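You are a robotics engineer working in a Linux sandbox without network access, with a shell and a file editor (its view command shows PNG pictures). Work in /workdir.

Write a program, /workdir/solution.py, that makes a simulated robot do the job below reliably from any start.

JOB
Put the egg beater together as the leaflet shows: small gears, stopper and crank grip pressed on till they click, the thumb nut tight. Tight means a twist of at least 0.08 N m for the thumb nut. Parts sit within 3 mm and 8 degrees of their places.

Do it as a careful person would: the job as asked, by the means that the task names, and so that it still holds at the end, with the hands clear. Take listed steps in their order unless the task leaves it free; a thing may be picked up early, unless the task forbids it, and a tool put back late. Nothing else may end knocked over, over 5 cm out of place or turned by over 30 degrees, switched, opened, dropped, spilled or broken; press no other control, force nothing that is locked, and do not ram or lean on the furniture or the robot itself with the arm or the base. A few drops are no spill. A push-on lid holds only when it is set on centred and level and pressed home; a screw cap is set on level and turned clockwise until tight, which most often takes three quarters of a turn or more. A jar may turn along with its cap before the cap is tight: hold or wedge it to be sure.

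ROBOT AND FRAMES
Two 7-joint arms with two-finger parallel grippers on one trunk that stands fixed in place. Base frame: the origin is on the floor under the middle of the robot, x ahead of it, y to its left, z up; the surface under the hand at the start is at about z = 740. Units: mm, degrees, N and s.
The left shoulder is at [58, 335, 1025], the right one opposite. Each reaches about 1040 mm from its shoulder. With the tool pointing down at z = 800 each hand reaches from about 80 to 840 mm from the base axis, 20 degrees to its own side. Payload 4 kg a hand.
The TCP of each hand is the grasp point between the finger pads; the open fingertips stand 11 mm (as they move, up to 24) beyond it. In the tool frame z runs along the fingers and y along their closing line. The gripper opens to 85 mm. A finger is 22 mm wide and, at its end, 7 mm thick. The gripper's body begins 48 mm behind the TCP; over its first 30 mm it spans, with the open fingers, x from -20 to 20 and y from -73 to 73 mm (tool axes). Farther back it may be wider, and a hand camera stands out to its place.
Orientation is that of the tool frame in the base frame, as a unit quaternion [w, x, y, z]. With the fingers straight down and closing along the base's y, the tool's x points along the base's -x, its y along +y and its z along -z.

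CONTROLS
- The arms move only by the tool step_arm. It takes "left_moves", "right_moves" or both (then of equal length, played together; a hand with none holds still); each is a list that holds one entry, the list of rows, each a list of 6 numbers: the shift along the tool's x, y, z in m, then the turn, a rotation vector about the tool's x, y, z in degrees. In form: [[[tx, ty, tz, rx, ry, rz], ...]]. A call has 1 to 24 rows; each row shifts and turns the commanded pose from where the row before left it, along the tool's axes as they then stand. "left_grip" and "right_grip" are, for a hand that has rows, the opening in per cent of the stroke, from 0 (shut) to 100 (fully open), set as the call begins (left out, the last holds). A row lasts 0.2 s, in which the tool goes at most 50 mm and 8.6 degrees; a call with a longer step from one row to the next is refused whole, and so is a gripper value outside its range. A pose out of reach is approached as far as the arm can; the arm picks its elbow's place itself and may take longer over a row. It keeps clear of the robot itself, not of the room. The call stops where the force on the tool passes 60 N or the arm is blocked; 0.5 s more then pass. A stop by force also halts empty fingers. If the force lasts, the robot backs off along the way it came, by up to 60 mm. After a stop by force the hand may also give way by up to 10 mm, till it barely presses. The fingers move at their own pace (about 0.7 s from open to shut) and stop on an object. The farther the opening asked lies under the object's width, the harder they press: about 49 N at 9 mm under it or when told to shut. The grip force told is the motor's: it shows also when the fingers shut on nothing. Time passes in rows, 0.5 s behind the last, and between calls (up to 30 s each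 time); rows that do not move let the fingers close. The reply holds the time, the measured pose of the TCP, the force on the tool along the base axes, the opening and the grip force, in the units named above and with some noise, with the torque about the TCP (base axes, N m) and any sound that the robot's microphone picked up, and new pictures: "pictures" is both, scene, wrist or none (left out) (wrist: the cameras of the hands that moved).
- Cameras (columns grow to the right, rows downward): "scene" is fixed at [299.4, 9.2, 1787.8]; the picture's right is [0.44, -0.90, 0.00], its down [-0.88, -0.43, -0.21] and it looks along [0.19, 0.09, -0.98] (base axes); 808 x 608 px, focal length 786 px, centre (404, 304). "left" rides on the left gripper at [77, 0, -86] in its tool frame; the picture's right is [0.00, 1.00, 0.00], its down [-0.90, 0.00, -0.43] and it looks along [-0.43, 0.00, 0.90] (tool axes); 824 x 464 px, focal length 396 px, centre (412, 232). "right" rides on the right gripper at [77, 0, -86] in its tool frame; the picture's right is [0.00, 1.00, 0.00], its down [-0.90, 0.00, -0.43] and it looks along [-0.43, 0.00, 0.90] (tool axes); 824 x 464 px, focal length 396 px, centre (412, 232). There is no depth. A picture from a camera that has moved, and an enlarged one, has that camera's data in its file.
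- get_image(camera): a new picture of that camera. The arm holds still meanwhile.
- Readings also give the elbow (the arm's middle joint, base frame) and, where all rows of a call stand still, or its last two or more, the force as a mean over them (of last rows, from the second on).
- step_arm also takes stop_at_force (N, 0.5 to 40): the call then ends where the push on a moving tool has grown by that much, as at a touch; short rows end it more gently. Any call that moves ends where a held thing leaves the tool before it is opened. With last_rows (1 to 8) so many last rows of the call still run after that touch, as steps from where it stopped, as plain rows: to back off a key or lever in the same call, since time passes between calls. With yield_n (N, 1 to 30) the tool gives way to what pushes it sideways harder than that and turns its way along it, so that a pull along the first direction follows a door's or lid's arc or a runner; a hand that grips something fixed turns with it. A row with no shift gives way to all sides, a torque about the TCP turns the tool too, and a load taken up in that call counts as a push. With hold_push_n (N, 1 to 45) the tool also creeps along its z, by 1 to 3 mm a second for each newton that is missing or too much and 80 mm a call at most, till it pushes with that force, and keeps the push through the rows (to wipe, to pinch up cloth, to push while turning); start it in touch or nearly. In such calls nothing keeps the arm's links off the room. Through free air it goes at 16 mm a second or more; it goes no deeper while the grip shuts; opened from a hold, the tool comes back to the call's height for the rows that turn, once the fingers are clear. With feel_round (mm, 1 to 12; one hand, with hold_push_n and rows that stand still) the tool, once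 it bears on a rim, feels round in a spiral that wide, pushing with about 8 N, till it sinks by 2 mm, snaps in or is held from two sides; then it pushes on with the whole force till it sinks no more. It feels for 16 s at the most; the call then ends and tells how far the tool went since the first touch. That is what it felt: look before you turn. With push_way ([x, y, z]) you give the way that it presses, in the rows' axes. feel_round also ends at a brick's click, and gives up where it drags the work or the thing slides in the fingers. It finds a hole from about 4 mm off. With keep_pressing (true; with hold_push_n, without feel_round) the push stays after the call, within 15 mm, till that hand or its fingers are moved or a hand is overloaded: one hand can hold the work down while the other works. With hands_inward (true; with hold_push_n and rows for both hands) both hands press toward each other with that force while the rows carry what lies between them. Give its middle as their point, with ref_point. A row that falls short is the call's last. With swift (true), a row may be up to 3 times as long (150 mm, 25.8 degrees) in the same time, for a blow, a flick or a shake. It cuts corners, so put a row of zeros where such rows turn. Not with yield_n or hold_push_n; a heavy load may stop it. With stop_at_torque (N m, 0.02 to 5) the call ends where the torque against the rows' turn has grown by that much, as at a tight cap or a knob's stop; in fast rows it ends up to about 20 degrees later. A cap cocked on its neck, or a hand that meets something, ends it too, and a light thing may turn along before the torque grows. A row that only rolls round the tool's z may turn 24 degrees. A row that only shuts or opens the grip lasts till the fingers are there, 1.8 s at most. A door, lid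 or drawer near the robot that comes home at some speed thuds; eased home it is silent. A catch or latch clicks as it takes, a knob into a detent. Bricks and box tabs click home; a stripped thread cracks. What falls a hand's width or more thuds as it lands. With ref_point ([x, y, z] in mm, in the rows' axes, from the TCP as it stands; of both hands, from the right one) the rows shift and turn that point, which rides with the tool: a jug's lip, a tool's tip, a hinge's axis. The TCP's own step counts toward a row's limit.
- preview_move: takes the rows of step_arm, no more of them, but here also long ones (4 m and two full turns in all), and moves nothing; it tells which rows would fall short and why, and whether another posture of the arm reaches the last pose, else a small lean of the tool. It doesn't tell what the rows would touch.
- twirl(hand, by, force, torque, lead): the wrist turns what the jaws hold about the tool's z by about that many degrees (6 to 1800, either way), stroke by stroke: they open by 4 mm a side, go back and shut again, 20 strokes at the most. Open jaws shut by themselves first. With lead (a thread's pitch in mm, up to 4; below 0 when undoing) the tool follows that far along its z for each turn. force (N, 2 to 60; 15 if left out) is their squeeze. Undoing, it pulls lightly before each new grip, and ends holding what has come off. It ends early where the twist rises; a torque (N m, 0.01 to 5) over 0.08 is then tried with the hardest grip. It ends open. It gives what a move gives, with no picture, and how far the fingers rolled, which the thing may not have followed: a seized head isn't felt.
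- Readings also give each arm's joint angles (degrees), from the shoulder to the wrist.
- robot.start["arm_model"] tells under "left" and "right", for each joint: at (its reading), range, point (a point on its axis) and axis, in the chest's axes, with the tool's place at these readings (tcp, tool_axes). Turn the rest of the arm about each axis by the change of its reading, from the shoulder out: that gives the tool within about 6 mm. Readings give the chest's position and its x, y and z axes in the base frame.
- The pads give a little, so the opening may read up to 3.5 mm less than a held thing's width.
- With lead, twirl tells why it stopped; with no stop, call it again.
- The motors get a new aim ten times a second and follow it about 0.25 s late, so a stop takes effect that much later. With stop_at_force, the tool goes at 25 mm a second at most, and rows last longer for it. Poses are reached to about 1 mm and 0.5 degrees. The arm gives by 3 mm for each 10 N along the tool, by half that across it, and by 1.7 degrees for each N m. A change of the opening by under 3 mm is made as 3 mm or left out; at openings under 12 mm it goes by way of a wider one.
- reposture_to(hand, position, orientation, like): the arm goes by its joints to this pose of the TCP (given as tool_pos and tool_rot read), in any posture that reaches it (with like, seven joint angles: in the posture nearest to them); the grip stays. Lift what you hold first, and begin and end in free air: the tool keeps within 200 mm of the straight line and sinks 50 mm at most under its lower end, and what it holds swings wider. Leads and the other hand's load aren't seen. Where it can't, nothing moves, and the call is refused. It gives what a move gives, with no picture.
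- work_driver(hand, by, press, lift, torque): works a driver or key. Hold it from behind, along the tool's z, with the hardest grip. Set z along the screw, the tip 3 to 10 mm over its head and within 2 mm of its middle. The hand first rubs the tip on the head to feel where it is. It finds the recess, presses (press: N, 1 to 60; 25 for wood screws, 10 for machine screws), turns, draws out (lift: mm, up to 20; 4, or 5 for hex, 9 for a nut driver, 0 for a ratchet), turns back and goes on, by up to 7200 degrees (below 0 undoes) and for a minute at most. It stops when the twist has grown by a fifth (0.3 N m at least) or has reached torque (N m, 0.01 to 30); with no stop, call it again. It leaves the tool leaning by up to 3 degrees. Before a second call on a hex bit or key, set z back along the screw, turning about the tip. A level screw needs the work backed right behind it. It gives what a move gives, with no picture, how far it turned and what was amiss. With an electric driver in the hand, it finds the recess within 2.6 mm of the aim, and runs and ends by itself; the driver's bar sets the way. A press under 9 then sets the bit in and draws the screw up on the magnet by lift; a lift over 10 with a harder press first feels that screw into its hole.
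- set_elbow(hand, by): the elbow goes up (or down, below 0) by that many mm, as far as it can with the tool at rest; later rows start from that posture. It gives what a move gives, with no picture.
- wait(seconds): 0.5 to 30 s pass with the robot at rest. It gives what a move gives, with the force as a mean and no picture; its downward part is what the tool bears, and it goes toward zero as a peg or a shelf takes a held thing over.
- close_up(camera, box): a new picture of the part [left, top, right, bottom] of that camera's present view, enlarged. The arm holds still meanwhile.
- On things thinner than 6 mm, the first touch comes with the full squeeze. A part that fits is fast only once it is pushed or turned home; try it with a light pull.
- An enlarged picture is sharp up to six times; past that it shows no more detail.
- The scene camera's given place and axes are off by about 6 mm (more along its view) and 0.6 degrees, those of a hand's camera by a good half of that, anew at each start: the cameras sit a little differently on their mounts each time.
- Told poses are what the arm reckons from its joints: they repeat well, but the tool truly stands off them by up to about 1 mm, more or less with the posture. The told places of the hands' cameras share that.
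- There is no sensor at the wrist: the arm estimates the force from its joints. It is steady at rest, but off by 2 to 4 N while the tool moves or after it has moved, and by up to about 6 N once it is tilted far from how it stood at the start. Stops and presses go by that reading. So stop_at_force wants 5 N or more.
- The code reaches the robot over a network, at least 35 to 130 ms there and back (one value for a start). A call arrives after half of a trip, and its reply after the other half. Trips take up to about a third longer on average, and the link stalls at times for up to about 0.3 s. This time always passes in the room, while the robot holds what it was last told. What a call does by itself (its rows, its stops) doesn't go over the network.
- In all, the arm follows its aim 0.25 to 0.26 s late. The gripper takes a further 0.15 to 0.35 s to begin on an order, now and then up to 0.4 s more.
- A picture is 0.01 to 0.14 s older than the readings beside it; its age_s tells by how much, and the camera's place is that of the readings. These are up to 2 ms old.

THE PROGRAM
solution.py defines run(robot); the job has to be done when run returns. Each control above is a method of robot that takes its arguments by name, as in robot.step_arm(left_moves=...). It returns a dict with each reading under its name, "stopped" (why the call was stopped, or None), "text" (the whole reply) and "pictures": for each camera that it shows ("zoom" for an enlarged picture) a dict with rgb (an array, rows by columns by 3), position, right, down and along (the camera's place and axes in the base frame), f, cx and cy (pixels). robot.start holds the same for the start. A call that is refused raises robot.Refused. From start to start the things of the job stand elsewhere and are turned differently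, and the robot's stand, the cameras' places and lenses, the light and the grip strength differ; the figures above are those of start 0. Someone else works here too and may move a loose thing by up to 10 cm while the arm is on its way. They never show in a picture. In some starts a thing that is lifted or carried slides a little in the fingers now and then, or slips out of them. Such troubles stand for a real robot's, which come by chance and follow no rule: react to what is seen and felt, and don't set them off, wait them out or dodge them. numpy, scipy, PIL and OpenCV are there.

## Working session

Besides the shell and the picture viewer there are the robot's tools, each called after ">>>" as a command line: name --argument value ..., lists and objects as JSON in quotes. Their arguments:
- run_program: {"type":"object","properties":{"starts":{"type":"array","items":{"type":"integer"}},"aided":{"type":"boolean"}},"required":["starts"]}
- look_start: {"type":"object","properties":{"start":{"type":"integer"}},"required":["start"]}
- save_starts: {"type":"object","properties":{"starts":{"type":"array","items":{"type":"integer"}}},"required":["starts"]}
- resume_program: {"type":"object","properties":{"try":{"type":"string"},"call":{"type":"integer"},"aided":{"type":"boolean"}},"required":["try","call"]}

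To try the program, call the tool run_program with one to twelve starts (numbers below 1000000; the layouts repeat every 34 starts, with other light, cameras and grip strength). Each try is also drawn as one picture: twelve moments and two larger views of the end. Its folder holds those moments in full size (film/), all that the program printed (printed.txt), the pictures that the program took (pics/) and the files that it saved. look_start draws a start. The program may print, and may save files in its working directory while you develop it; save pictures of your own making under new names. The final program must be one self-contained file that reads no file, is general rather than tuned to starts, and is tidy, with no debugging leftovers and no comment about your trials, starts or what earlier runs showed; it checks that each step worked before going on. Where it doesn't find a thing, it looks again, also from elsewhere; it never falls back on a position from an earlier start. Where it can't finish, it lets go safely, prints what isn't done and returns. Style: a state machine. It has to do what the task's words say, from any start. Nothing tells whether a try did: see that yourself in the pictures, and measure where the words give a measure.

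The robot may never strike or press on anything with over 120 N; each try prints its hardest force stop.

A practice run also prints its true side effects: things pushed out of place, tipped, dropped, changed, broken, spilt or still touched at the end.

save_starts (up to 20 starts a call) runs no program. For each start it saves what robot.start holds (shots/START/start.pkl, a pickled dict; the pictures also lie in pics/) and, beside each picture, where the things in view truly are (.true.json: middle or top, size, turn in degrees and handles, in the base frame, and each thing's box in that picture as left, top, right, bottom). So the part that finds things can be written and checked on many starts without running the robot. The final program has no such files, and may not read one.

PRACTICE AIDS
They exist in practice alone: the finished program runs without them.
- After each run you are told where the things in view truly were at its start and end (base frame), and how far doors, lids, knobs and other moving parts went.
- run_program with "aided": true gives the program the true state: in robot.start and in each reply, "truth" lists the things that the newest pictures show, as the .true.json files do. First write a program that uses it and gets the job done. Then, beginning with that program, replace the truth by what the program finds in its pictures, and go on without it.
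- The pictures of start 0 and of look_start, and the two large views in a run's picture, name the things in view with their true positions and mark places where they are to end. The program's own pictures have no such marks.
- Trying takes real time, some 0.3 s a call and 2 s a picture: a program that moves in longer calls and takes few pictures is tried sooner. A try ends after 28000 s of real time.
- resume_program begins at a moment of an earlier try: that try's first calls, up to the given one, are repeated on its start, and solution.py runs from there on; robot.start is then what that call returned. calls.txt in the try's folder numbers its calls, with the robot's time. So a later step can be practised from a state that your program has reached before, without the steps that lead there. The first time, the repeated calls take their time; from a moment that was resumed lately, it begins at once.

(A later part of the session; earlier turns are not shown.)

```bash
cd /workdir && cat src/72_lookout.py src/65_finding.py
```

```text
# ---------------------------------------------------------------------------
# Keeping the world up to date with the hands' cameras
# ---------------------------------------------------------------------------

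class Lookout:
    FIRST_LOOKS = ((570, 150), (570, -120), (420, 0), (680, 0))
    SWEEP = ((-120, 170), (-20, 370), (140, 150))
    SWEEP_OFFSETS = ((0, 0), (90, -90), (-70, 80), (60, 110))
    SWEEP_DISTANCE = 420.0
    CALIBRATION_LOOKS = ((0, 0, -90, 300), (30, 180, -90, 240), (30, 90, -30, 220), (0, 0, 0, 260),
                         (30, 180, 60, 220), (30, 270, -150, 260), (15, 0, -120, 200))

    def __init__(self, world, arms):
        self.world, self.arms = world, arms
        self.views = []
        self.sweeps = 0

    def arms_for(self, point):
        """The arms: an empty one first, else the one on the point's side."""
        return sorted(self.arms, key=lambda arm: (arm.load is not None, np.linalg.norm(arm.shoulder - point)))

    def look_down(self, arm, point):
        move_to_view(arm, point, self.SWEEP_DISTANCE, overhead)
        self.views.append(arm.look())

    def find_mat(self):
        for x, y in self.FIRST_LOOKS:
            self.look_down(self.arms[0], np.array([x, y, MAT]))
            if len(self.views) > 1:
                poses = [Pose((520, -30, TABLE)).spun(a) for a in range(-10, 11, 2)]
                mat, merit = find_large(MAT_KIND, poses, level_shifts(180, 240, 8), self.views)
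                if merit > LIKELY:
                    self.world.things.append(mat)
                    return
        raise Trouble("the mat is not to be seen")

    def sweep(self):
        """Look down on all of the work area, each time from other places."""
        mat = self.world.the(MAT_KIND)
        ahead, aside = self.SWEEP_OFFSETS[self.sweeps % len(self.SWEEP_OFFSETS)]
        self.sweeps += 1
        for arm in self.arms:
            for x, y in self.SWEEP:
                with contextlib.suppress(OutOfReach):
                    self.look_down(arm, mat.pose.apply((x + ahead, (y + aside) * arm.outward, MAT_THICKNESS)))
            own = [view for view in self.views if view.lens is arm.lens]
            if own:
                learn_cast(own, mat)

    def find_anew(self, kind, poses, shifts, least=PLAIN):
        """Search the pictures for a large thing; what was known of it stands if it doesn't show."""
        known = self.world.the(kind)
        if known is not None and kind is not MAT_KIND:
            pose, merit = fit(kind.shape, known.pose, self.views, 10.0, LEVEL, tolerance=2.5)
            if merit > 0.8:
                known.pose = pose
                return
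        found, merit = find_large(kind, poses, shifts, self.views)
        if merit > least and known is not None:
            known.pose = found.pose
        elif merit > least:
            self.world.things.append(found)

    def find_furnishings(self):
        """Find the large things that are not built in, and the mat anew now that its ends have been seen."""
        mat = self.world.the(MAT_KIND)
        self.find_anew(MAT_KIND, [mat.pose], level_shifts(16, 160, 4), LIKELY)
        self.find_anew(LEAFLET, [(mat.pose @ Pose((240, 0, 0))).spun(a) for a in range(-14, 15, 2)],
                       level_shifts(56, 220, 7), LIKELY)
        for kind, height in ((STAND, MAT_THICKNESS), (DECK, MAT_THICKNESS + 11.0), (TUB, MAT_THICKNESS)):
            if not any(thing.built_in for thing in self.world.all(kind)):
                self.find_anew(kind, [mat.pose.raised(height).spun(a) for a in range(0, 180, 6)],
                               level_shifts(240, 400, 8))

    def survey(self):
        """Take the first look at the table."""
        self.world.things, self.views = [], []
        self.find_mat()
        for _ in self.SWEEP_OFFSETS:
            self.sweep()
            self.find_furnishings()
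            if all(self.world.the(kind) for kind in (LEAFLET, STAND, DECK, TUB)):
                return
        if not (self.world.the(TUB) and (self.world.the(DECK) or self.world.the(STAND))):
            raise Trouble("the tub or the deck is not to be seen")

    def look_afresh(self, lost):
        """Sweep the table again; forget a lost part, and the other loose ones that are no longer where they were."""
        self.views = []
        self.sweep()
        self.world.things = [thing for thing in self.world.things if thing.built_in or not thing.kind.holds
                             or (thing is not lost and self.still_shows(thing))]

    def still_shows(self, thing):
        views = best_views(self.views, thing.middle, self.world, (thing,))[:3]
        screens = self.world.screens(thing.middle, (thing,))
        return bool(views) and fit(thing.shape, thing.pose, views, 3.0, LEVEL, screens)[1] > PLAIN

    def calibrate(self, arm):
        """Learn how the arm's camera sits, from the deck or the stand."""
        targets = self.world.all(DECK) + self.world.all(STAND)
        for target in sorted(targets, key=lambda thing: np.linalg.norm(thing.pose.p - arm.shoulder)):
            views = []
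            for slant, azimuth, roll, distance in self.CALIBRATION_LOOKS:
                with contextlib.suppress(OutOfReach):
                    move_to_view(arm, target.middle, distance, towards(slanted(slant, azimuth), roll), target)
                    views.append(arm.look())
            if len(views) > 4:
                pose, merit = calibrate(target.shape, target.pose, views)
                if merit > 0.7:
                    target.pose = pose
                    return
                arm.lens.mount = Pose()
        raise Trouble(f"the {arm.side} camera could not be calibrated")

    def missing(self, wanted):
        """The kinds of wanted part that are not all known, the plainest first, and how many of each."""
        kinds = sorted(dict.fromkeys(wanted), key=lambda kind: (kind.colours == "grey", -kind.shape.radius))
        counts = [(kind, wanted.count(kind) - len(self.world.loose(kind))) for kind in kinds]
        return [(kind, count) for kind, count in counts if count > 0]

    def take_stock(self, wanted):
        """Find the wanted parts; look closely at doubtful ones, and again from elsewhere for missing ones."""
        phantoms = []
        self.find_furnishings()
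        for sweep in range(len(self.SWEEP_OFFSETS) - 1):
            if sweep:
                self.sweep()
            doubtful = []
            for kind, count in self.missing(wanted):
                found = find_parts(kind, count, self.views, self.world, [p for p in phantoms if p.kind is kind])
                self.world.things += [thing for thing, _ in found]
                doubtful += [thing for thing, merit in found if merit < 0.8]
            for thing in doubtful:
                if not self.inspect(thing, 15.0):
                    self.world.things.remove(thing)
                    phantoms.append(thing)
            if not self.missing(wanted):
                return

    def views_round(self, thing, spread=None, distance=175.0, low=False):
        """Pictures of a thing from two sides; with a spread, enlarged to that much round it."""
        views, point, size = [], thing.middle, thing.shape.radius
        for arm in self.arms_for(point):
            with contextlib.suppress(OutOfReach):
                while len(views) < 2:
                    move_to_view(arm, point, distance + size, apart_from(views, low), thing)
                    views.append(arm.look() if spread is None else arm.look(point, size + spread))
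        if not views:
            raise OutOfReach(f"no camera can be brought to the {thing.kind.name}")
        return views

    def inspect(self, thing, spread):
        """Find out just how a loose part lies; tell whether it is there."""
        views = self.views_round(thing, spread)
        if thing.kind is DECK:
            pose, merit = fit_closely(thing.shape, thing.pose, views, 6.0, UPRIGHT, tries=3)
            if merit > 0.75:
                thing.pose = pose
                return True
        found, merit = recognise(thing.kind, thing.middle, spread, views, self.world, (thing,))
        if merit > PLAIN:
            thing.pose = found.pose
        return merit > PLAIN


# ---------------------------------------------------------------------------
# Finding things in pictures
# ---------------------------------------------------------------------------

MAT_TINT = np.array([-0.20, -0.14])
# The range of each colour's depth, and of its hue.
COLOURS = {"red": (0.2, 9, -30, 33), "yellow": (0.6, 9, 66, 110), "wood": (0.15, 0.85, 33, 105),
           "grey": (0, 0.17, -180, 181)}
SURE, PLAIN, LIKELY = 0.88, 0.5, 0.3


def has_colour(tints, kind):
    depth = np.hypot(tints[..., 0], tints[..., 1])
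    hue = np.degrees(np.arctan2(tints[..., 1], tints[..., 0]))
    ranges = (COLOURS[name] for name in kind.colours.split())
    return np.any([(depth >= pale) & (depth < deep) & (hue >= first) & (hue < last)
                   for pale, deep, first, last in ranges], axis=0)


def learn_cast(views, mat):
    """Set a camera's grey point from the mat, whose own tint is known."""
    patch = mat.pose.apply(level_shifts(160, 355, 10) + UP * MAT_THICKNESS)
    views[0].lens.cast = np.median(np.vstack([view.sample(view.raw_tints, patch) for view in views]), axis=0) - MAT_TINT


def colour_share(thing, views):
    """In the two views that suit it best, how much of a thing shows in its own colour."""
    shares = []
    for view in views:
        tints = view.sample(view.raw_tints, thing.pose.apply(thing.shape.core)) - view.lens.cast
        if len(tints) > 10:
            shares.append(float(has_colour(tints, thing.kind).mean()))
    return float(np.mean(sorted(shares)[-2:] or [0.0]))


def find_large(kind, poses, shifts, views, screens=()):
    """A large thing that stands level, and how well the pictures bear it out."""
    results = []
    for pose in scan(kind.shape, poses, shifts, views, 6.0, 5):
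        for turned in (pose, pose.spun(180)) if kind is DECK else (pose,):
            results.append(fit(kind.shape, turned, views, 13.0, LEVEL, screens, 2.5))
    pose, merit = max(results, key=lambda result: result[1])
    return Thing(kind, pose), merit


def resting(shape, R, middle, floor):
    """The pose with that rotation whose middle is over a point and whose lowest point is on a floor."""
    p = np.array(middle, float) - R @ shape.middle
    p[2] = floor - (shape.hull @ R[2]).min()
    return Pose(p, R)


@functools.lru_cache(maxsize=None)
def attitudes(kind, tilts=None):
    """The ways that a part may lie: at some tilts, or at any."""
    period = kind.shape.spin_period
    spins = np.arange(0.0, period, 6.0 if tilts else 10.0) if period else (0.0,)
    steepest = {DECK: 40, WHEEL: 40, GEAR: 90, COLLAR: 90}.get(kind, 180)
    step = 8.0 if tilts else 15.0 if kind is WHISK else 18.0
    result = []
    for tilt in tilts or np.arange(0.0, steepest + 1, step):
        count = max(1, round(360 * math.sin(math.radians(tilt)) / step))
        result += [turn(heading(360 * k / count), tilt) @ turn(UP, spin) for k in range(count) for spin in spins]
    return result


def best_views(views, point, world, skip=()):
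    """The views that show a point, the plainest first."""
    marks = point + ring(10.0, 0.0, 6)
    rated = []
    for view in views:
        shown = (view.frames(marks, 8.0) & ~view.fingers_hide(marks)).mean()
        if shown > 0.8:
            shown *= 0.05 + world.in_sight(marks, view.camera.p, skip)
            rated.append((shown * view.f / np.linalg.norm(view.camera.p - point), view))
    rated.sort(key=lambda item: -item[0])
    return [view for worth, view in rated if worth > 0.4 * rated[0][0]]


def recognise(kind, near, spread, views, world, skip=()):
    """A part of this kind within spread of a place, whichever way it lies, and how well it fits.

    skip holds the part as it was thought to lie, if it has been seen before.
    """
    shape = kind.shape
    views = best_views(views, near, world, skip)[:4]
    if not views:
        return None, 0.0
    screens = world.screens(near, skip)
    slack = 0.1 * shape.radius ** 0.85 + 0.5 / float(views[0].scale(near))
    floors = world.floors_near(near)
    floors += [z for z in (thing.hull[:, 2].min() for thing in skip) if np.abs(np.subtract(floors, z)).min() > 3.0]
    floors.sort(key=lambda z: abs(z - near[2]))
    grid = level_shifts(spread, spread, slack)
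    shifts = np.vstack([grid + UP * (floor - floors[0]) for floor in floors])

    def rated(pose, merit):
        thing = Thing(kind, pose)
        merit *= min(1.0, 0.2 + colour_share(thing, views)) * min(1.0, 2.0 * evenness(shape, pose, views, screens))
        return thing, merit * math.exp(-(max(0.0, world.hovering(thing, skip) - 3.0) / 8.0) ** 2)

    def candidates(tilts, keep):
        poses = [resting(shape, R, near, floors[0]) for R in attitudes(kind, tilts)]
        return scan(shape, poses, shifts, views[:2], slack, keep, screens)

    usual = [rated(*fit(shape, pose, views, 2.2 * slack, LEVEL, screens)) for pose in candidates(kind.rests, 4)]
    others = [rated(*fit(shape, pose, views, 2.2 * slack, FREE, screens)) for pose in candidates(None, 6)]
    usual, other = (max(results, key=lambda result: result[1]) for results in (usual, others))
    results = [rated(*fit_closely(shape, thing.pose, views, 2.0 * slack, FREE, screens))
               for thing in (usual[0], other[0], *skip)]
    thing, merit = max(results, key=lambda result: result[1])
    if thing.pose.tilt < 4.0 and 0 in kind.rests:
        thing.pose = fit(shape, Pose(thing.pose.p, frame(UP, thing.pose.R[:, 0])), views, 1.0, UPRIGHT, screens)[0]
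    return thing, merit


def colour_spots(kind, views, world):
    """Places where the pictures show a patch of a part's colour, and of about its size, that is not explained."""
    area, lift = 2.0 * kind.shape.radius ** 2, min(0.45 * kind.shape.radius, 22.0)
    covered = any(deck.built_in for deck in world.all(DECK))
    places = []
    for view in views:
        known = [piece for thing in world.things if thing.kind not in (MAT_KIND, TUB) for piece in thing.pieces]
        mask = has_colour(view.tints, kind) & ~view.fingers & ~view.cover(known, 2)
        mask = cv2.morphologyEx(mask.astype(np.uint8), cv2.MORPH_OPEN, disc(2))
        _, _, stats, centres = cv2.connectedComponentsWithStats(mask)
        for size, centre in zip(stats[1:, cv2.CC_STAT_AREA], centres[1:]):
            low, high = (view.on_level(centre, z + lift) for z in (MAT, MAT + DECK_OVER_TUB))
            place = high if covered and world.shelf(high) else low
            share = size / float(view.scale(place)) ** 2 / area
            if 0.05 < share < 5.0 and world.in_work_area(place):
                places.append((math.exp(-abs(math.log(share / 0.7))), place))
    spots = []
    for worth, place in sorted(places, key=lambda item: -item[0]):
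        spot = next((spot for spot in spots if np.linalg.norm(spot[1] - place) < 0.9 * kind.shape.radius), None)
        if spot is None:
            spots.append([worth, place])
        else:
            spot[0] += worth
    return [place for _, place in sorted(spots, key=lambda spot: -spot[0])]


def outline_spots(kind, views, world, count):
    """Places where the pictures show the outline of a grey part standing upright."""
    mat = world.the(MAT_KIND)
    places = mat.pose.apply(level_shifts(*WORK_AREA, 2.5) + UP * (MAT_THICKNESS - 2.0))
    places = places[world.distances(places + 8.0 * UP, ground=False) > 8.0]
    for deck in world.all(DECK):
        places = np.vstack([places, deck.pose.apply(level_shifts(87, 60, 2.5))])
    return [pose.apply(kind.shape.middle) for pose in
            scan(kind.shape, [Pose(mat.pose.p)], places - mat.pose.p, views, 2.5, count)]


def find_parts(kind, wanted, views, world, phantoms=()):
    """Look all over the work area for loose parts of a kind, but not where phantoms were; each with its merit."""
    spots = colour_spots(kind, views, world)[:wanted + 4 + len(phantoms)]
    if kind.colours == "grey":
        spots = outline_spots(kind, views, world, 4 + len(phantoms)) + spots[:3]
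    found, known = [], (*phantoms, *world.all(kind), *world.all(GEARED_WHISK))
    for spot in spots:
        if any(merit > SURE and np.linalg.norm(thing.middle - spot) < kind.shape.radius for thing, merit in found):
            continue
        thing, merit = recognise(kind, spot, 0.45 * kind.shape.radius + 5.0, views, world)
        if merit < LIKELY or any(world.overlap(thing, other) for other in known):
            continue
        if not any(world.overlap(thing, other) for other, m in found if m >= merit):
            found = [(other, m) for other, m in found if not world.overlap(thing, other)] + [(thing, merit)]
        if sum(merit > SURE for _, merit in found) >= wanted:
            break
    return sorted(found, key=lambda item: -item[1])[:wanted]
```

```bash
cd /workdir && cat src/30_vision.py src/10_geometry.py
```

```text
# ---------------------------------------------------------------------------
# Pictures, and fitting shapes to the edges in them
# ---------------------------------------------------------------------------

DIRECTIONS = 8
EDGE_UNIT, UNSEEN = 120.0, -128
GREY_AND_TINTS = np.vstack([np.full(3, 1 / 3), 1.4 * (np.eye(3) - 1 / 3)])


def disc(radius):
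    return cv2.getStructuringElement(cv2.MORPH_ELLIPSE, (2 * radius + 1, 2 * radius + 1))


class Lens:
    """What has been learnt about one camera: how it really sits, and the tint that it gives to grey."""

    def __init__(self):
        self.mount = Pose()
        self.cast = np.zeros(2)


class View:
    """A picture from a hand's camera."""

    def __init__(self, picture, lens, tool, gap):
        self.rgb = np.ascontiguousarray(picture["rgb"])
        axes = np.column_stack([picture["right"], picture["down"], picture["along"]])
        self.told = Pose(picture["position"], Rotation.from_matrix(axes).as_matrix())
        self.f = float(picture["f"])
        self.centre = np.array([picture["cx"], picture["cy"]], float) - 0.5
        self.size = np.array(self.rgb.shape[1::-1])
        self.lens, self.tool, self.gap = lens, tool, gap
        self.levels = []

    @property
    def camera(self):
        return self.told @ self.lens.mount

    def project(self, points):
        q = self.camera.local(points)
        return self.centre + self.f * q[..., :2] / np.maximum(q[..., 2:], 1.0)

    def rays(self, pixels):
        flat = (np.asarray(pixels, float) - self.centre) / self.f
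        return unit(np.concatenate([flat, np.ones_like(flat[..., :1])], axis=-1) @ self.camera.R.T)

    def on_level(self, pixels, z):
        """Where the pixels' rays meet the level plane at height z."""
        rays, eye = self.rays(pixels), self.camera.p
        return eye + rays * (z - eye[2]) / np.minimum(rays[..., 2:], -1e-3)

    def scale(self, point):
        """Pixels per mm at a point."""
        return self.f / np.maximum(self.camera.local(point)[..., 2], 1.0)

    def frames(self, points, border=3.0):
        pixels = self.project(points)
        return np.all((pixels > border) & (pixels < self.size - 1 - border), axis=-1)

    def fingers_hide(self, points):
        """Whether the camera's own fingers are in the way of each point."""
        column, row = np.clip(np.rint(self.project(points)), 0, self.size - 1).astype(int).T
        hidden = self.fingers[row, column]
        if hidden.any():
            hidden[hidden] = behind_fingers(self.tool.local(self.camera.p), self.tool.local(points[hidden]), self.gap)
        return hidden

    def cover(self, point_sets, grow=0):
        """A mask of the picture's pixels that the convex hulls of some sets of points take up."""
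        mask = np.zeros(self.rgb.shape[:2], np.uint8)
        for points in point_sets:
            points = points[self.camera.local(points)[:, 2] > 5.0]
            if len(points) > 2:
                cv2.fillConvexPoly(mask, cv2.convexHull(np.rint(self.project(points)).astype(np.int32)), 1)
        return cv2.dilate(mask, disc(grow)) > 0

    def fingers(self):
        return self.cover([self.tool.apply(box_skin(low, high, 15.0)) for low, high in finger_blocks(self.gap)], 3)

    def raw_tints(self):
        """Per pixel, how much redder and how much yellower it is than it is green and blue."""
        red, green, blue = cv2.split(cv2.GaussianBlur(np.log(self.rgb.astype(np.float32) + 8.0), (0, 0), 1.0))
        return np.dstack([red - green, green - blue]).astype(np.float16)

    @property
    def tints(self):
        return self.raw_tints - self.lens.cast.astype(np.float32)

    def sample(self, picture, points):
        """A picture's values at those points that are in the frame and not behind the fingers."""
        points = points[self.frames(points)]
        column, row = np.rint(self.project(points[~self.fingers_hide(points)])).astype(int).T
        return picture[row, column].astype(float)

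    def level(self, n):
        """The picture at 1 / 2**n of its size, on a scale that evens out light and shade."""
        if not self.levels:
            self.levels.append(cv2.GaussianBlur(np.log(self.rgb.astype(np.float32) + 30.0), (0, 0), 0.8))
        while len(self.levels) <= n:
            self.levels.append(cv2.pyrDown(self.levels[-1]))
        return self.levels[n]

    @functools.lru_cache(maxsize=6)
    def edge_map(self, n, spread):
        """For each direction, how clearly an edge runs that way within spread of a pixel of level n."""
        slopes = [cv2.Sobel(self.level(n), cv2.CV_32F, *way, scale=0.25) for way in ((1, 0), (0, 1))]
        dx, dy = (cv2.transform(slope, GREY_AND_TINTS) for slope in slopes)
        xx, yy, xy = (cv2.transform(a * b, np.ones((1, 4))) for a, b in ((dx, dx), (dy, dy), (dx, dy)))
        strength = np.hypot(xx - yy, 2 * xy)
        strength /= strength + 0.06 ** 2
        normal = 0.5 * np.arctan2(2 * xy, xx - yy)
        layers = np.stack([cv2.GaussianBlur(
            cv2.dilate(strength * cv2.pow(np.sin(normal - k * math.pi / DIRECTIONS), 12), disc(spread - 1)),
            (0, 0), 0.8) for k in range(DIRECTIONS)])
        layers -= 0.6 * layers.mean(axis=0)
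        layers = np.rint(EDGE_UNIT * layers).astype(np.int8)
        layers[:, self.fingers[::2 ** n, ::2 ** n]] = UNSEEN
        return np.pad(layers, ((0, 0), (1, 1), (1, 1)), constant_values=UNSEEN)

    def edge_support(self, points, tangents, shifts, slack):
        """For each shift of some edge points, how much edge lies within slack (px), and how many of them show."""
        n = int(np.clip(math.floor(math.log2(max(slack, 1.0) / 1.5)), 0, 3))
        layers = self.edge_map(n, int(np.clip(round(slack / 2 ** n), 1, 6)))
        run = self.project(points + tangents) - self.project(points)
        layer = np.rint(np.arctan2(run[:, 1], run[:, 0]) * DIRECTIONS / np.pi).astype(np.int32) % DIRECTIONS
        _, height, width = layers.shape
        left, top = (float(centre) / 2 ** n + 1.5 for centre in self.centre)
        points = self.camera.local(points).T.astype(np.float32)
        support, shown = [], []
        for some in np.array_split((shifts @ self.camera.R).astype(np.float32), 1 + len(shifts) // 1500):
            x, y, z = points[:, None] + some.T[..., None]
            zoom = self.f / 2 ** n / np.maximum(z, 1.0)
            column = np.clip(x * zoom + left, 0, width - 1).astype(np.int32)
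            row = np.clip(y * zoom + top, 0, height - 1).astype(np.int32)
            answers = layers.take((layer * height + row) * width + column)
            seen = answers != UNSEEN
            support.append((answers * seen).sum(axis=1) / EDGE_UNIT)
            shown.append(seen.sum(axis=1))
        return np.concatenate(support), np.concatenate(shown)

    def search(self, pixels, normals, reach):
        """Offset (px) and strength of the most fitting edge along each normal, within reach (px)."""
        n = int(np.clip(math.ceil(math.log2(max(reach, 1.0) / 9.0)), 0, 4))
        span = int(max(3, math.ceil(reach / 2 ** n)))
        steps = np.arange(-span - 2, span + 3, dtype=np.float32)
        across = np.array([-2.0, -1.0, 0.0, 1.0, 2.0])
        tangents = normals[:, ::-1] * [1, -1]
        grid = (pixels[:, None, None] / 2 ** n + steps[:, None, None] * normals[:, None, None]
                + across[:, None] * tangents[:, None, None]).astype(np.float32)
        strips = cv2.remap(self.level(n), grid.reshape(len(pixels), -1, 2), None, cv2.INTER_LINEAR,
                           borderMode=cv2.BORDER_REPLICATE)
        profile = strips.reshape(len(pixels), len(steps), len(across), 3).mean(axis=2)
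        change = profile[:, 2:] - profile[:, :-2]
        grey = change.mean(axis=2, keepdims=True)
        slope = np.sqrt(grey[..., 0] ** 2 + 2.0 * ((change - grey) ** 2).sum(axis=2))
        before, here, after = slope[:, :-2], slope[:, 1:-1], slope[:, 2:]
        merit = np.where((here >= before) & (here > after), here / (here + 0.15), 0.0)
        merit *= np.exp(-0.5 * (steps[2:-2] / (0.7 * span)) ** 2)
        rows, best = np.arange(len(pixels)), merit.argmax(axis=1)
        a, b, c = before[rows, best], here[rows, best], after[rows, best]
        fine = np.clip(0.5 * (a - c) / np.minimum(a - 2 * b + c, -1e-6), -0.5, 0.5)
        return (steps[2:-2][best] + fine) * 2 ** n, np.where(merit[rows, best] > 0, b, 0.0)


class Matches:
    """A shape's visible edge points in one view, with how far off (mm) the picture's edges lie."""

    FAINT = 0.03

    def __init__(self, view, shape, pose, reach, screens=()):
        camera = view.camera
        points, tangents = shape.contour(pose.local(camera.p))
        points, tangents = pose.apply(points), tangents @ pose.R.T
        planes = np.cross(unit(points - camera.p), tangents)
        keep = view.frames(points) & ~view.fingers_hide(points) & (np.linalg.norm(planes, axis=1) > 0.2)
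        for other, place in screens:
            keep &= ~other.hides(place.local(points), place.local(camera.p))
        self.points, self.normals = points[keep], unit(planes[keep])
        self.offsets = self.strengths = np.zeros(0)
        self.pixel = 1.0
        if keep.any():
            flat = (self.normals @ camera.R)[:, :2]
            stretch = view.scale(self.points) / np.linalg.norm(flat, axis=1)
            self.pixel = 1.0 / float(np.median(stretch))
            found, self.strengths = view.search(view.project(self.points), unit(flat), reach / self.pixel)
            self.offsets = found / stretch
        self.reach = max(reach, 3.0 * self.pixel)

    def weights(self, left=None):
        left = self.offsets if left is None else left
        return (self.strengths / (self.strengths + 3 * self.FAINT) * (self.strengths > self.FAINT / 2)
                / (1.0 + (left / (0.3 * self.reach)) ** 2) ** 2)

    def hits(self, tolerance):
        return (np.abs(self.offsets) < max(tolerance, 1.2 * self.pixel)) & (self.strengths > self.FAINT)


def motion_rows(points, normals, origin):
    """How the edge offsets answer a shift, and a turn about origin."""
    return np.hstack([normals, np.cross(points - origin, normals)])


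def solve_edges(found, rows, stiffness, pull=0.0):
    """The step that best takes out the edge offsets, heeding stray ones less and less."""
    stacked, offsets = np.vstack(rows), np.concatenate([m.offsets for m in found])
    step = np.zeros(len(stiffness))
    for _ in range(3):
        w = np.concatenate([m.weights(m.offsets - r @ step) for m, r in zip(found, rows)])
        step = np.linalg.solve((stacked.T * w) @ stacked + stiffness, (stacked.T * w) @ offsets - pull)
    return step


FREE = np.eye(6)
UPRIGHT = FREE[:, [0, 1, 2, 5]]
LEVEL = FREE[:, [0, 1, 5]]


def across(view, pose):
    """The motions that one picture tells well: shifts across the line of sight, level ones by choice, and spin."""
    shifts = unit(frame(pose.p - view.camera.p)[:, :2].T * (1.0, 1.0, 0.1))
    return np.column_stack([(*shifts[0], 0, 0, 0), (*shifts[1], 0, 0, 0), (0, 0, 0, *pose.axis)])


def fit(shape, pose, views, reach, freedom=FREE, screens=(), tolerance=0.25):
    """Move a shape onto the edges within reach of it; its pose, and the share of its edges that are borne out.

    Each view may sway a little from the others, as the arm stands off its told pose.
    """
    tolerance = max([tolerance] + [0.8 / float(view.scale(pose.p)) for view in views[:1]])
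    count, own = len(views), freedom.shape[1]
    sway = np.zeros((count, 3))
    for reach in np.geomspace(max(reach, 1.5 * tolerance), 1.5 * tolerance, 7):
        found = [Matches(view, shape, pose.shifted(off), reach, screens) for view, off in zip(views, sway)]
        if sum(len(m.points) for m in found) < 12:
            return pose, 0.0
        rows = [np.hstack([motion_rows(m.points, m.normals, pose.p) @ freedom, np.kron(pick, m.normals)])
                for m, pick in zip(found, np.eye(count))]
        spring = 25.0 * reach ** 2 if count > 1 else 1e6
        stiffness = np.diag(np.concatenate([(0.02, 0.02, 0.02, 5, 5, 5) @ freedom ** 2, np.full(3 * count, spring)]))
        step = solve_edges(found, rows, stiffness, np.concatenate([np.zeros(own), spring * sway.ravel()]))
        pose, sway = pose.nudged(freedom @ step[:own]), sway + step[own:].reshape(count, 3)
    hits = np.concatenate([Matches(view, shape, pose.shifted(off), 3 * tolerance, screens).hits(tolerance)
                           for view, off in zip(views, sway)])
    return pose, float(hits.sum()) / max(len(hits), 30)


def fit_closely(shape, pose, views, reach, freedom=FREE, screens=(), tries=10):
    """Fit again from poses round the first and round the best so far, as a fit may settle on a neighbouring edge."""
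    chance = np.random.default_rng(0)
    spread = 0.45 * reach * np.repeat([1.0, 1.3 / shape.radius], 3)
    best, vain = fit(shape, pose, views, 0.4 * reach, freedom, screens), 0
    if best[1] < 0.9:
        best = max(best, fit(shape, pose, views, reach, freedom, screens), key=lambda result: result[1])
    while vain < tries and best[1] < 0.9:
        start = (best[0], pose)[vain % 2].nudged(spread * (freedom @ chance.normal(size=freedom.shape[1])))
        found = fit(shape, start, views, 0.7 * reach, freedom, screens)
        vain = 0 if found[1] > best[1] + 0.02 else vain + 1
        best = max(best, found, key=lambda result: result[1])
    return best


def scan(shape, poses, shifts, views, slack, keep=4, screens=()):
    """Try each pose at each shift against the pictures' edges; the best few that differ, best first."""
    support, shown = np.zeros((2, len(poses), len(shifts)), np.float32)
    most = np.zeros((len(poses), 1))
    for view, (k, pose) in itertools.product(views, enumerate(poses)):
        eye = view.camera.p
        points, tangents = shape.contour(pose.local(eye), 150)
        points, tangents = pose.apply(points), tangents @ pose.R.T
        for other, place in screens:
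            free = ~other.hides(place.local(points), place.local(eye))
            points, tangents = points[free], tangents[free]
        if len(points):
            answer = view.edge_support(points, tangents, shifts, slack * float(view.scale(poses[0].p)))
            support[k], shown[k], most[k] = support[k] + answer[0], shown[k] + answer[1], max(most[k, 0], len(points))
    ranked = []
    for pose, scores in zip(poses, support / (shown + 0.4 * most + 10)):
        for _ in range(max(2, keep // len(poses))):
            best = int(scores.argmax())
            ranked.append((scores[best], pose.shifted(shifts[best])))
            scores[np.linalg.norm(shifts - shifts[best], axis=1) < 4 * slack] = -np.inf
    found = []
    for _, pose in sorted(ranked, key=lambda item: -item[0]):
        if len(found) < keep and not any(shape.alike(pose, other, 4 * slack) for other in found):
            found.append(pose)
    return found


def level_shifts(reach_x, reach_y, step):
    x, y = (step * np.arange(-round(reach / step), round(reach / step) + 1) for reach in (reach_x, reach_y))
    return np.stack(np.meshgrid(x, y, [0.0]), axis=-1).reshape(-1, 3)


def evenness(shape, pose, views, screens):
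    """1 if the edges that bear a shape out run in all its directions, down to 0 if they run in only one."""
    found = [Matches(view, shape, pose, 1.5, screens) for view in views]
    normals, hits = np.vstack([m.normals for m in found]), np.concatenate([m.hits(0.5) for m in found])
    if not hits.any():
        return 0.0
    borne, whole = (n.T @ n / len(n) + 0.01 * np.eye(3) for n in (normals[hits], normals))
    return float(eigh(borne, whole, eigvals_only=True)[0])


def fit_held(shape, pose, view):
    """Fit a part in the fingers, in which it may slide and swivel; of like fits, the one that has moved least."""
    swivel = np.concatenate([np.zeros(3), view.tool.R[:, 1]])
    freedom = np.column_stack([FREE[:, :3], swivel, (0, 0, 0, *pose.axis)])
    shifts = level_shifts(5, 5, 0.5) @ frame(pose.p - view.camera.p).T
    starts = scan(shape, [pose.nudged(swivel * angle) for angle in (0.0, -0.1, 0.1, -0.2, 0.2)], shifts, [view], 0.35)
    found = [fit_closely(shape, pose, [view], reach, freedom, tries=24) for reach in (2.0, 4.0, 8.0)]
    found += [fit_closely(shape, start, [view], 2.0, freedom) for start in starts]
    best, merit = max(found, key=lambda result: result[1] - 0.01 * result[0].distance(pose)
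                      - 0.004 * angle_between(result[0].axis, pose.axis))
    spins = range(0, 360, shape.spin_period or 1)
    return min((best.spun(spin) for spin in spins), key=pose.angle), merit


def calibrate(shape, pose, views):
    """Correct the mount of the camera that took these views of one thing, which stands level at a known height.

    The camera's roll can hardly be told from the thing's spin, so a spring holds the mount's turn near to none.
    """
    lens, spring = views[0].lens, 1.2e5
    stiffness = np.diag([0.01, 0.01, 1.0, 0.05, 0.05, 0.05, spring, spring, spring])
    for reach in np.geomspace(16.0, 0.7, 16):
        found = [Matches(view, shape, pose, reach) for view in views]
        rows = [np.hstack([motion_rows(m.points, m.normals, pose.p) @ LEVEL,
                           -motion_rows(view.told.local(m.points), m.normals @ view.told.R, lens.mount.p)])
                for view, m in zip(views, found)]
        pull = np.concatenate([np.zeros(6), spring * Rotation.from_matrix(lens.mount.R).as_rotvec()])
        step = solve_edges(found, rows, stiffness, pull)
        pose, lens.mount = pose.nudged(LEVEL @ step[:3]), lens.mount.nudged(step[3:])
    return fit(shape, pose, views, 2.0, LEVEL)
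"""Puts the egg beater together in the leaflet's order.

The hands' cameras find each part by fitting a model of its edges to their pictures. A planner picks an arm and a
grasp that suit both how the part lies and where it is to go. The state machine, Assembly, then fetches the part, sets
it down by touch, presses or tightens it, and looks at the result before it goes on to the next step.
"""

import contextlib
import functools
import itertools
import math
import re
from dataclasses import dataclass, field

import cv2
import numpy as np
from scipy.linalg import eigh
from scipy.spatial.transform import Rotation

# ---------------------------------------------------------------------------
# Geometry (mm and degrees)
# ---------------------------------------------------------------------------

UP = np.array([0.0, 0.0, 1.0])


def unit(v):
    v = np.asarray(v, float)
    return v / np.maximum(np.linalg.norm(v, axis=-1, keepdims=True), 1e-12)


def turn(axis, degrees):
    """Rotation matrix about an axis."""
    return Rotation.from_rotvec(unit(axis) * math.radians(degrees)).as_matrix()


def heading(degrees):
    return np.array([math.cos(math.radians(degrees)), math.sin(math.radians(degrees)), 0.0])


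def bearing(v):
    return math.degrees(math.atan2(v[1], v[0]))


def angle_between(a, b):
    return math.degrees(math.acos(np.clip(unit(a) @ unit(b), -1.0, 1.0)))


def wrap(degrees, period=360.0):
    return (degrees + period / 2) % period - period / 2


def frame(z, x_hint=(1.0, 0.0, 0.0)):
    """Rotation matrix with this z axis and its x axis as near to the hint as can be."""
    z = unit(z)
    y = np.cross(z, x_hint)
    if np.linalg.norm(y) < 1e-6:
        y = np.cross(z, (0.3, 1.0, 0.2))
    y = unit(y)
    return np.column_stack([np.cross(y, z), y, z])


class Pose:
    """A rigid placement: position p and rotation R."""

    def __init__(self, p=(0.0, 0.0, 0.0), R=None):
        self.p = np.array(p, float)
        self.R = np.eye(3) if R is None else np.array(R, float)

    def __matmul__(self, other):
        return Pose(self.p + self.R @ other.p, self.R @ other.R)

    def inverse(self):
        return Pose(-self.R.T @ self.p, self.R.T)

    def apply(self, points):
        return np.asarray(points, float) @ self.R.T + self.p

    def local(self, points):
        return (np.asarray(points, float) - self.p) @ self.R

    def shifted(self, offset):
        return Pose(self.p + offset, self.R)

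    def raised(self, mm):
        return self.shifted(UP * mm)

    def nudged(self, step):
        """Shifted by step[:3] and turned about its own origin by the rotation vector step[3:]."""
        return Pose(self.p + step[:3], Rotation.from_rotvec(step[3:]).as_matrix() @ self.R)

    def spun(self, degrees):
        return Pose(self.p, self.R @ turn(UP, degrees))

    def towards(self, other, share):
        vector = Rotation.from_matrix(other.R @ self.R.T).as_rotvec()
        return self.nudged(share * np.concatenate([other.p - self.p, vector]))

    def distance(self, other):
        return float(np.linalg.norm(other.p - self.p))

    def angle(self, other):
        return math.degrees(Rotation.from_matrix(other.R @ self.R.T).magnitude())

    @property
    def axis(self):
        return self.R[:, 2]

    @property
    def tilt(self):
        return angle_between(self.axis, UP)

    @property
    def yaw(self):
        return bearing(self.R[:, 0])
```

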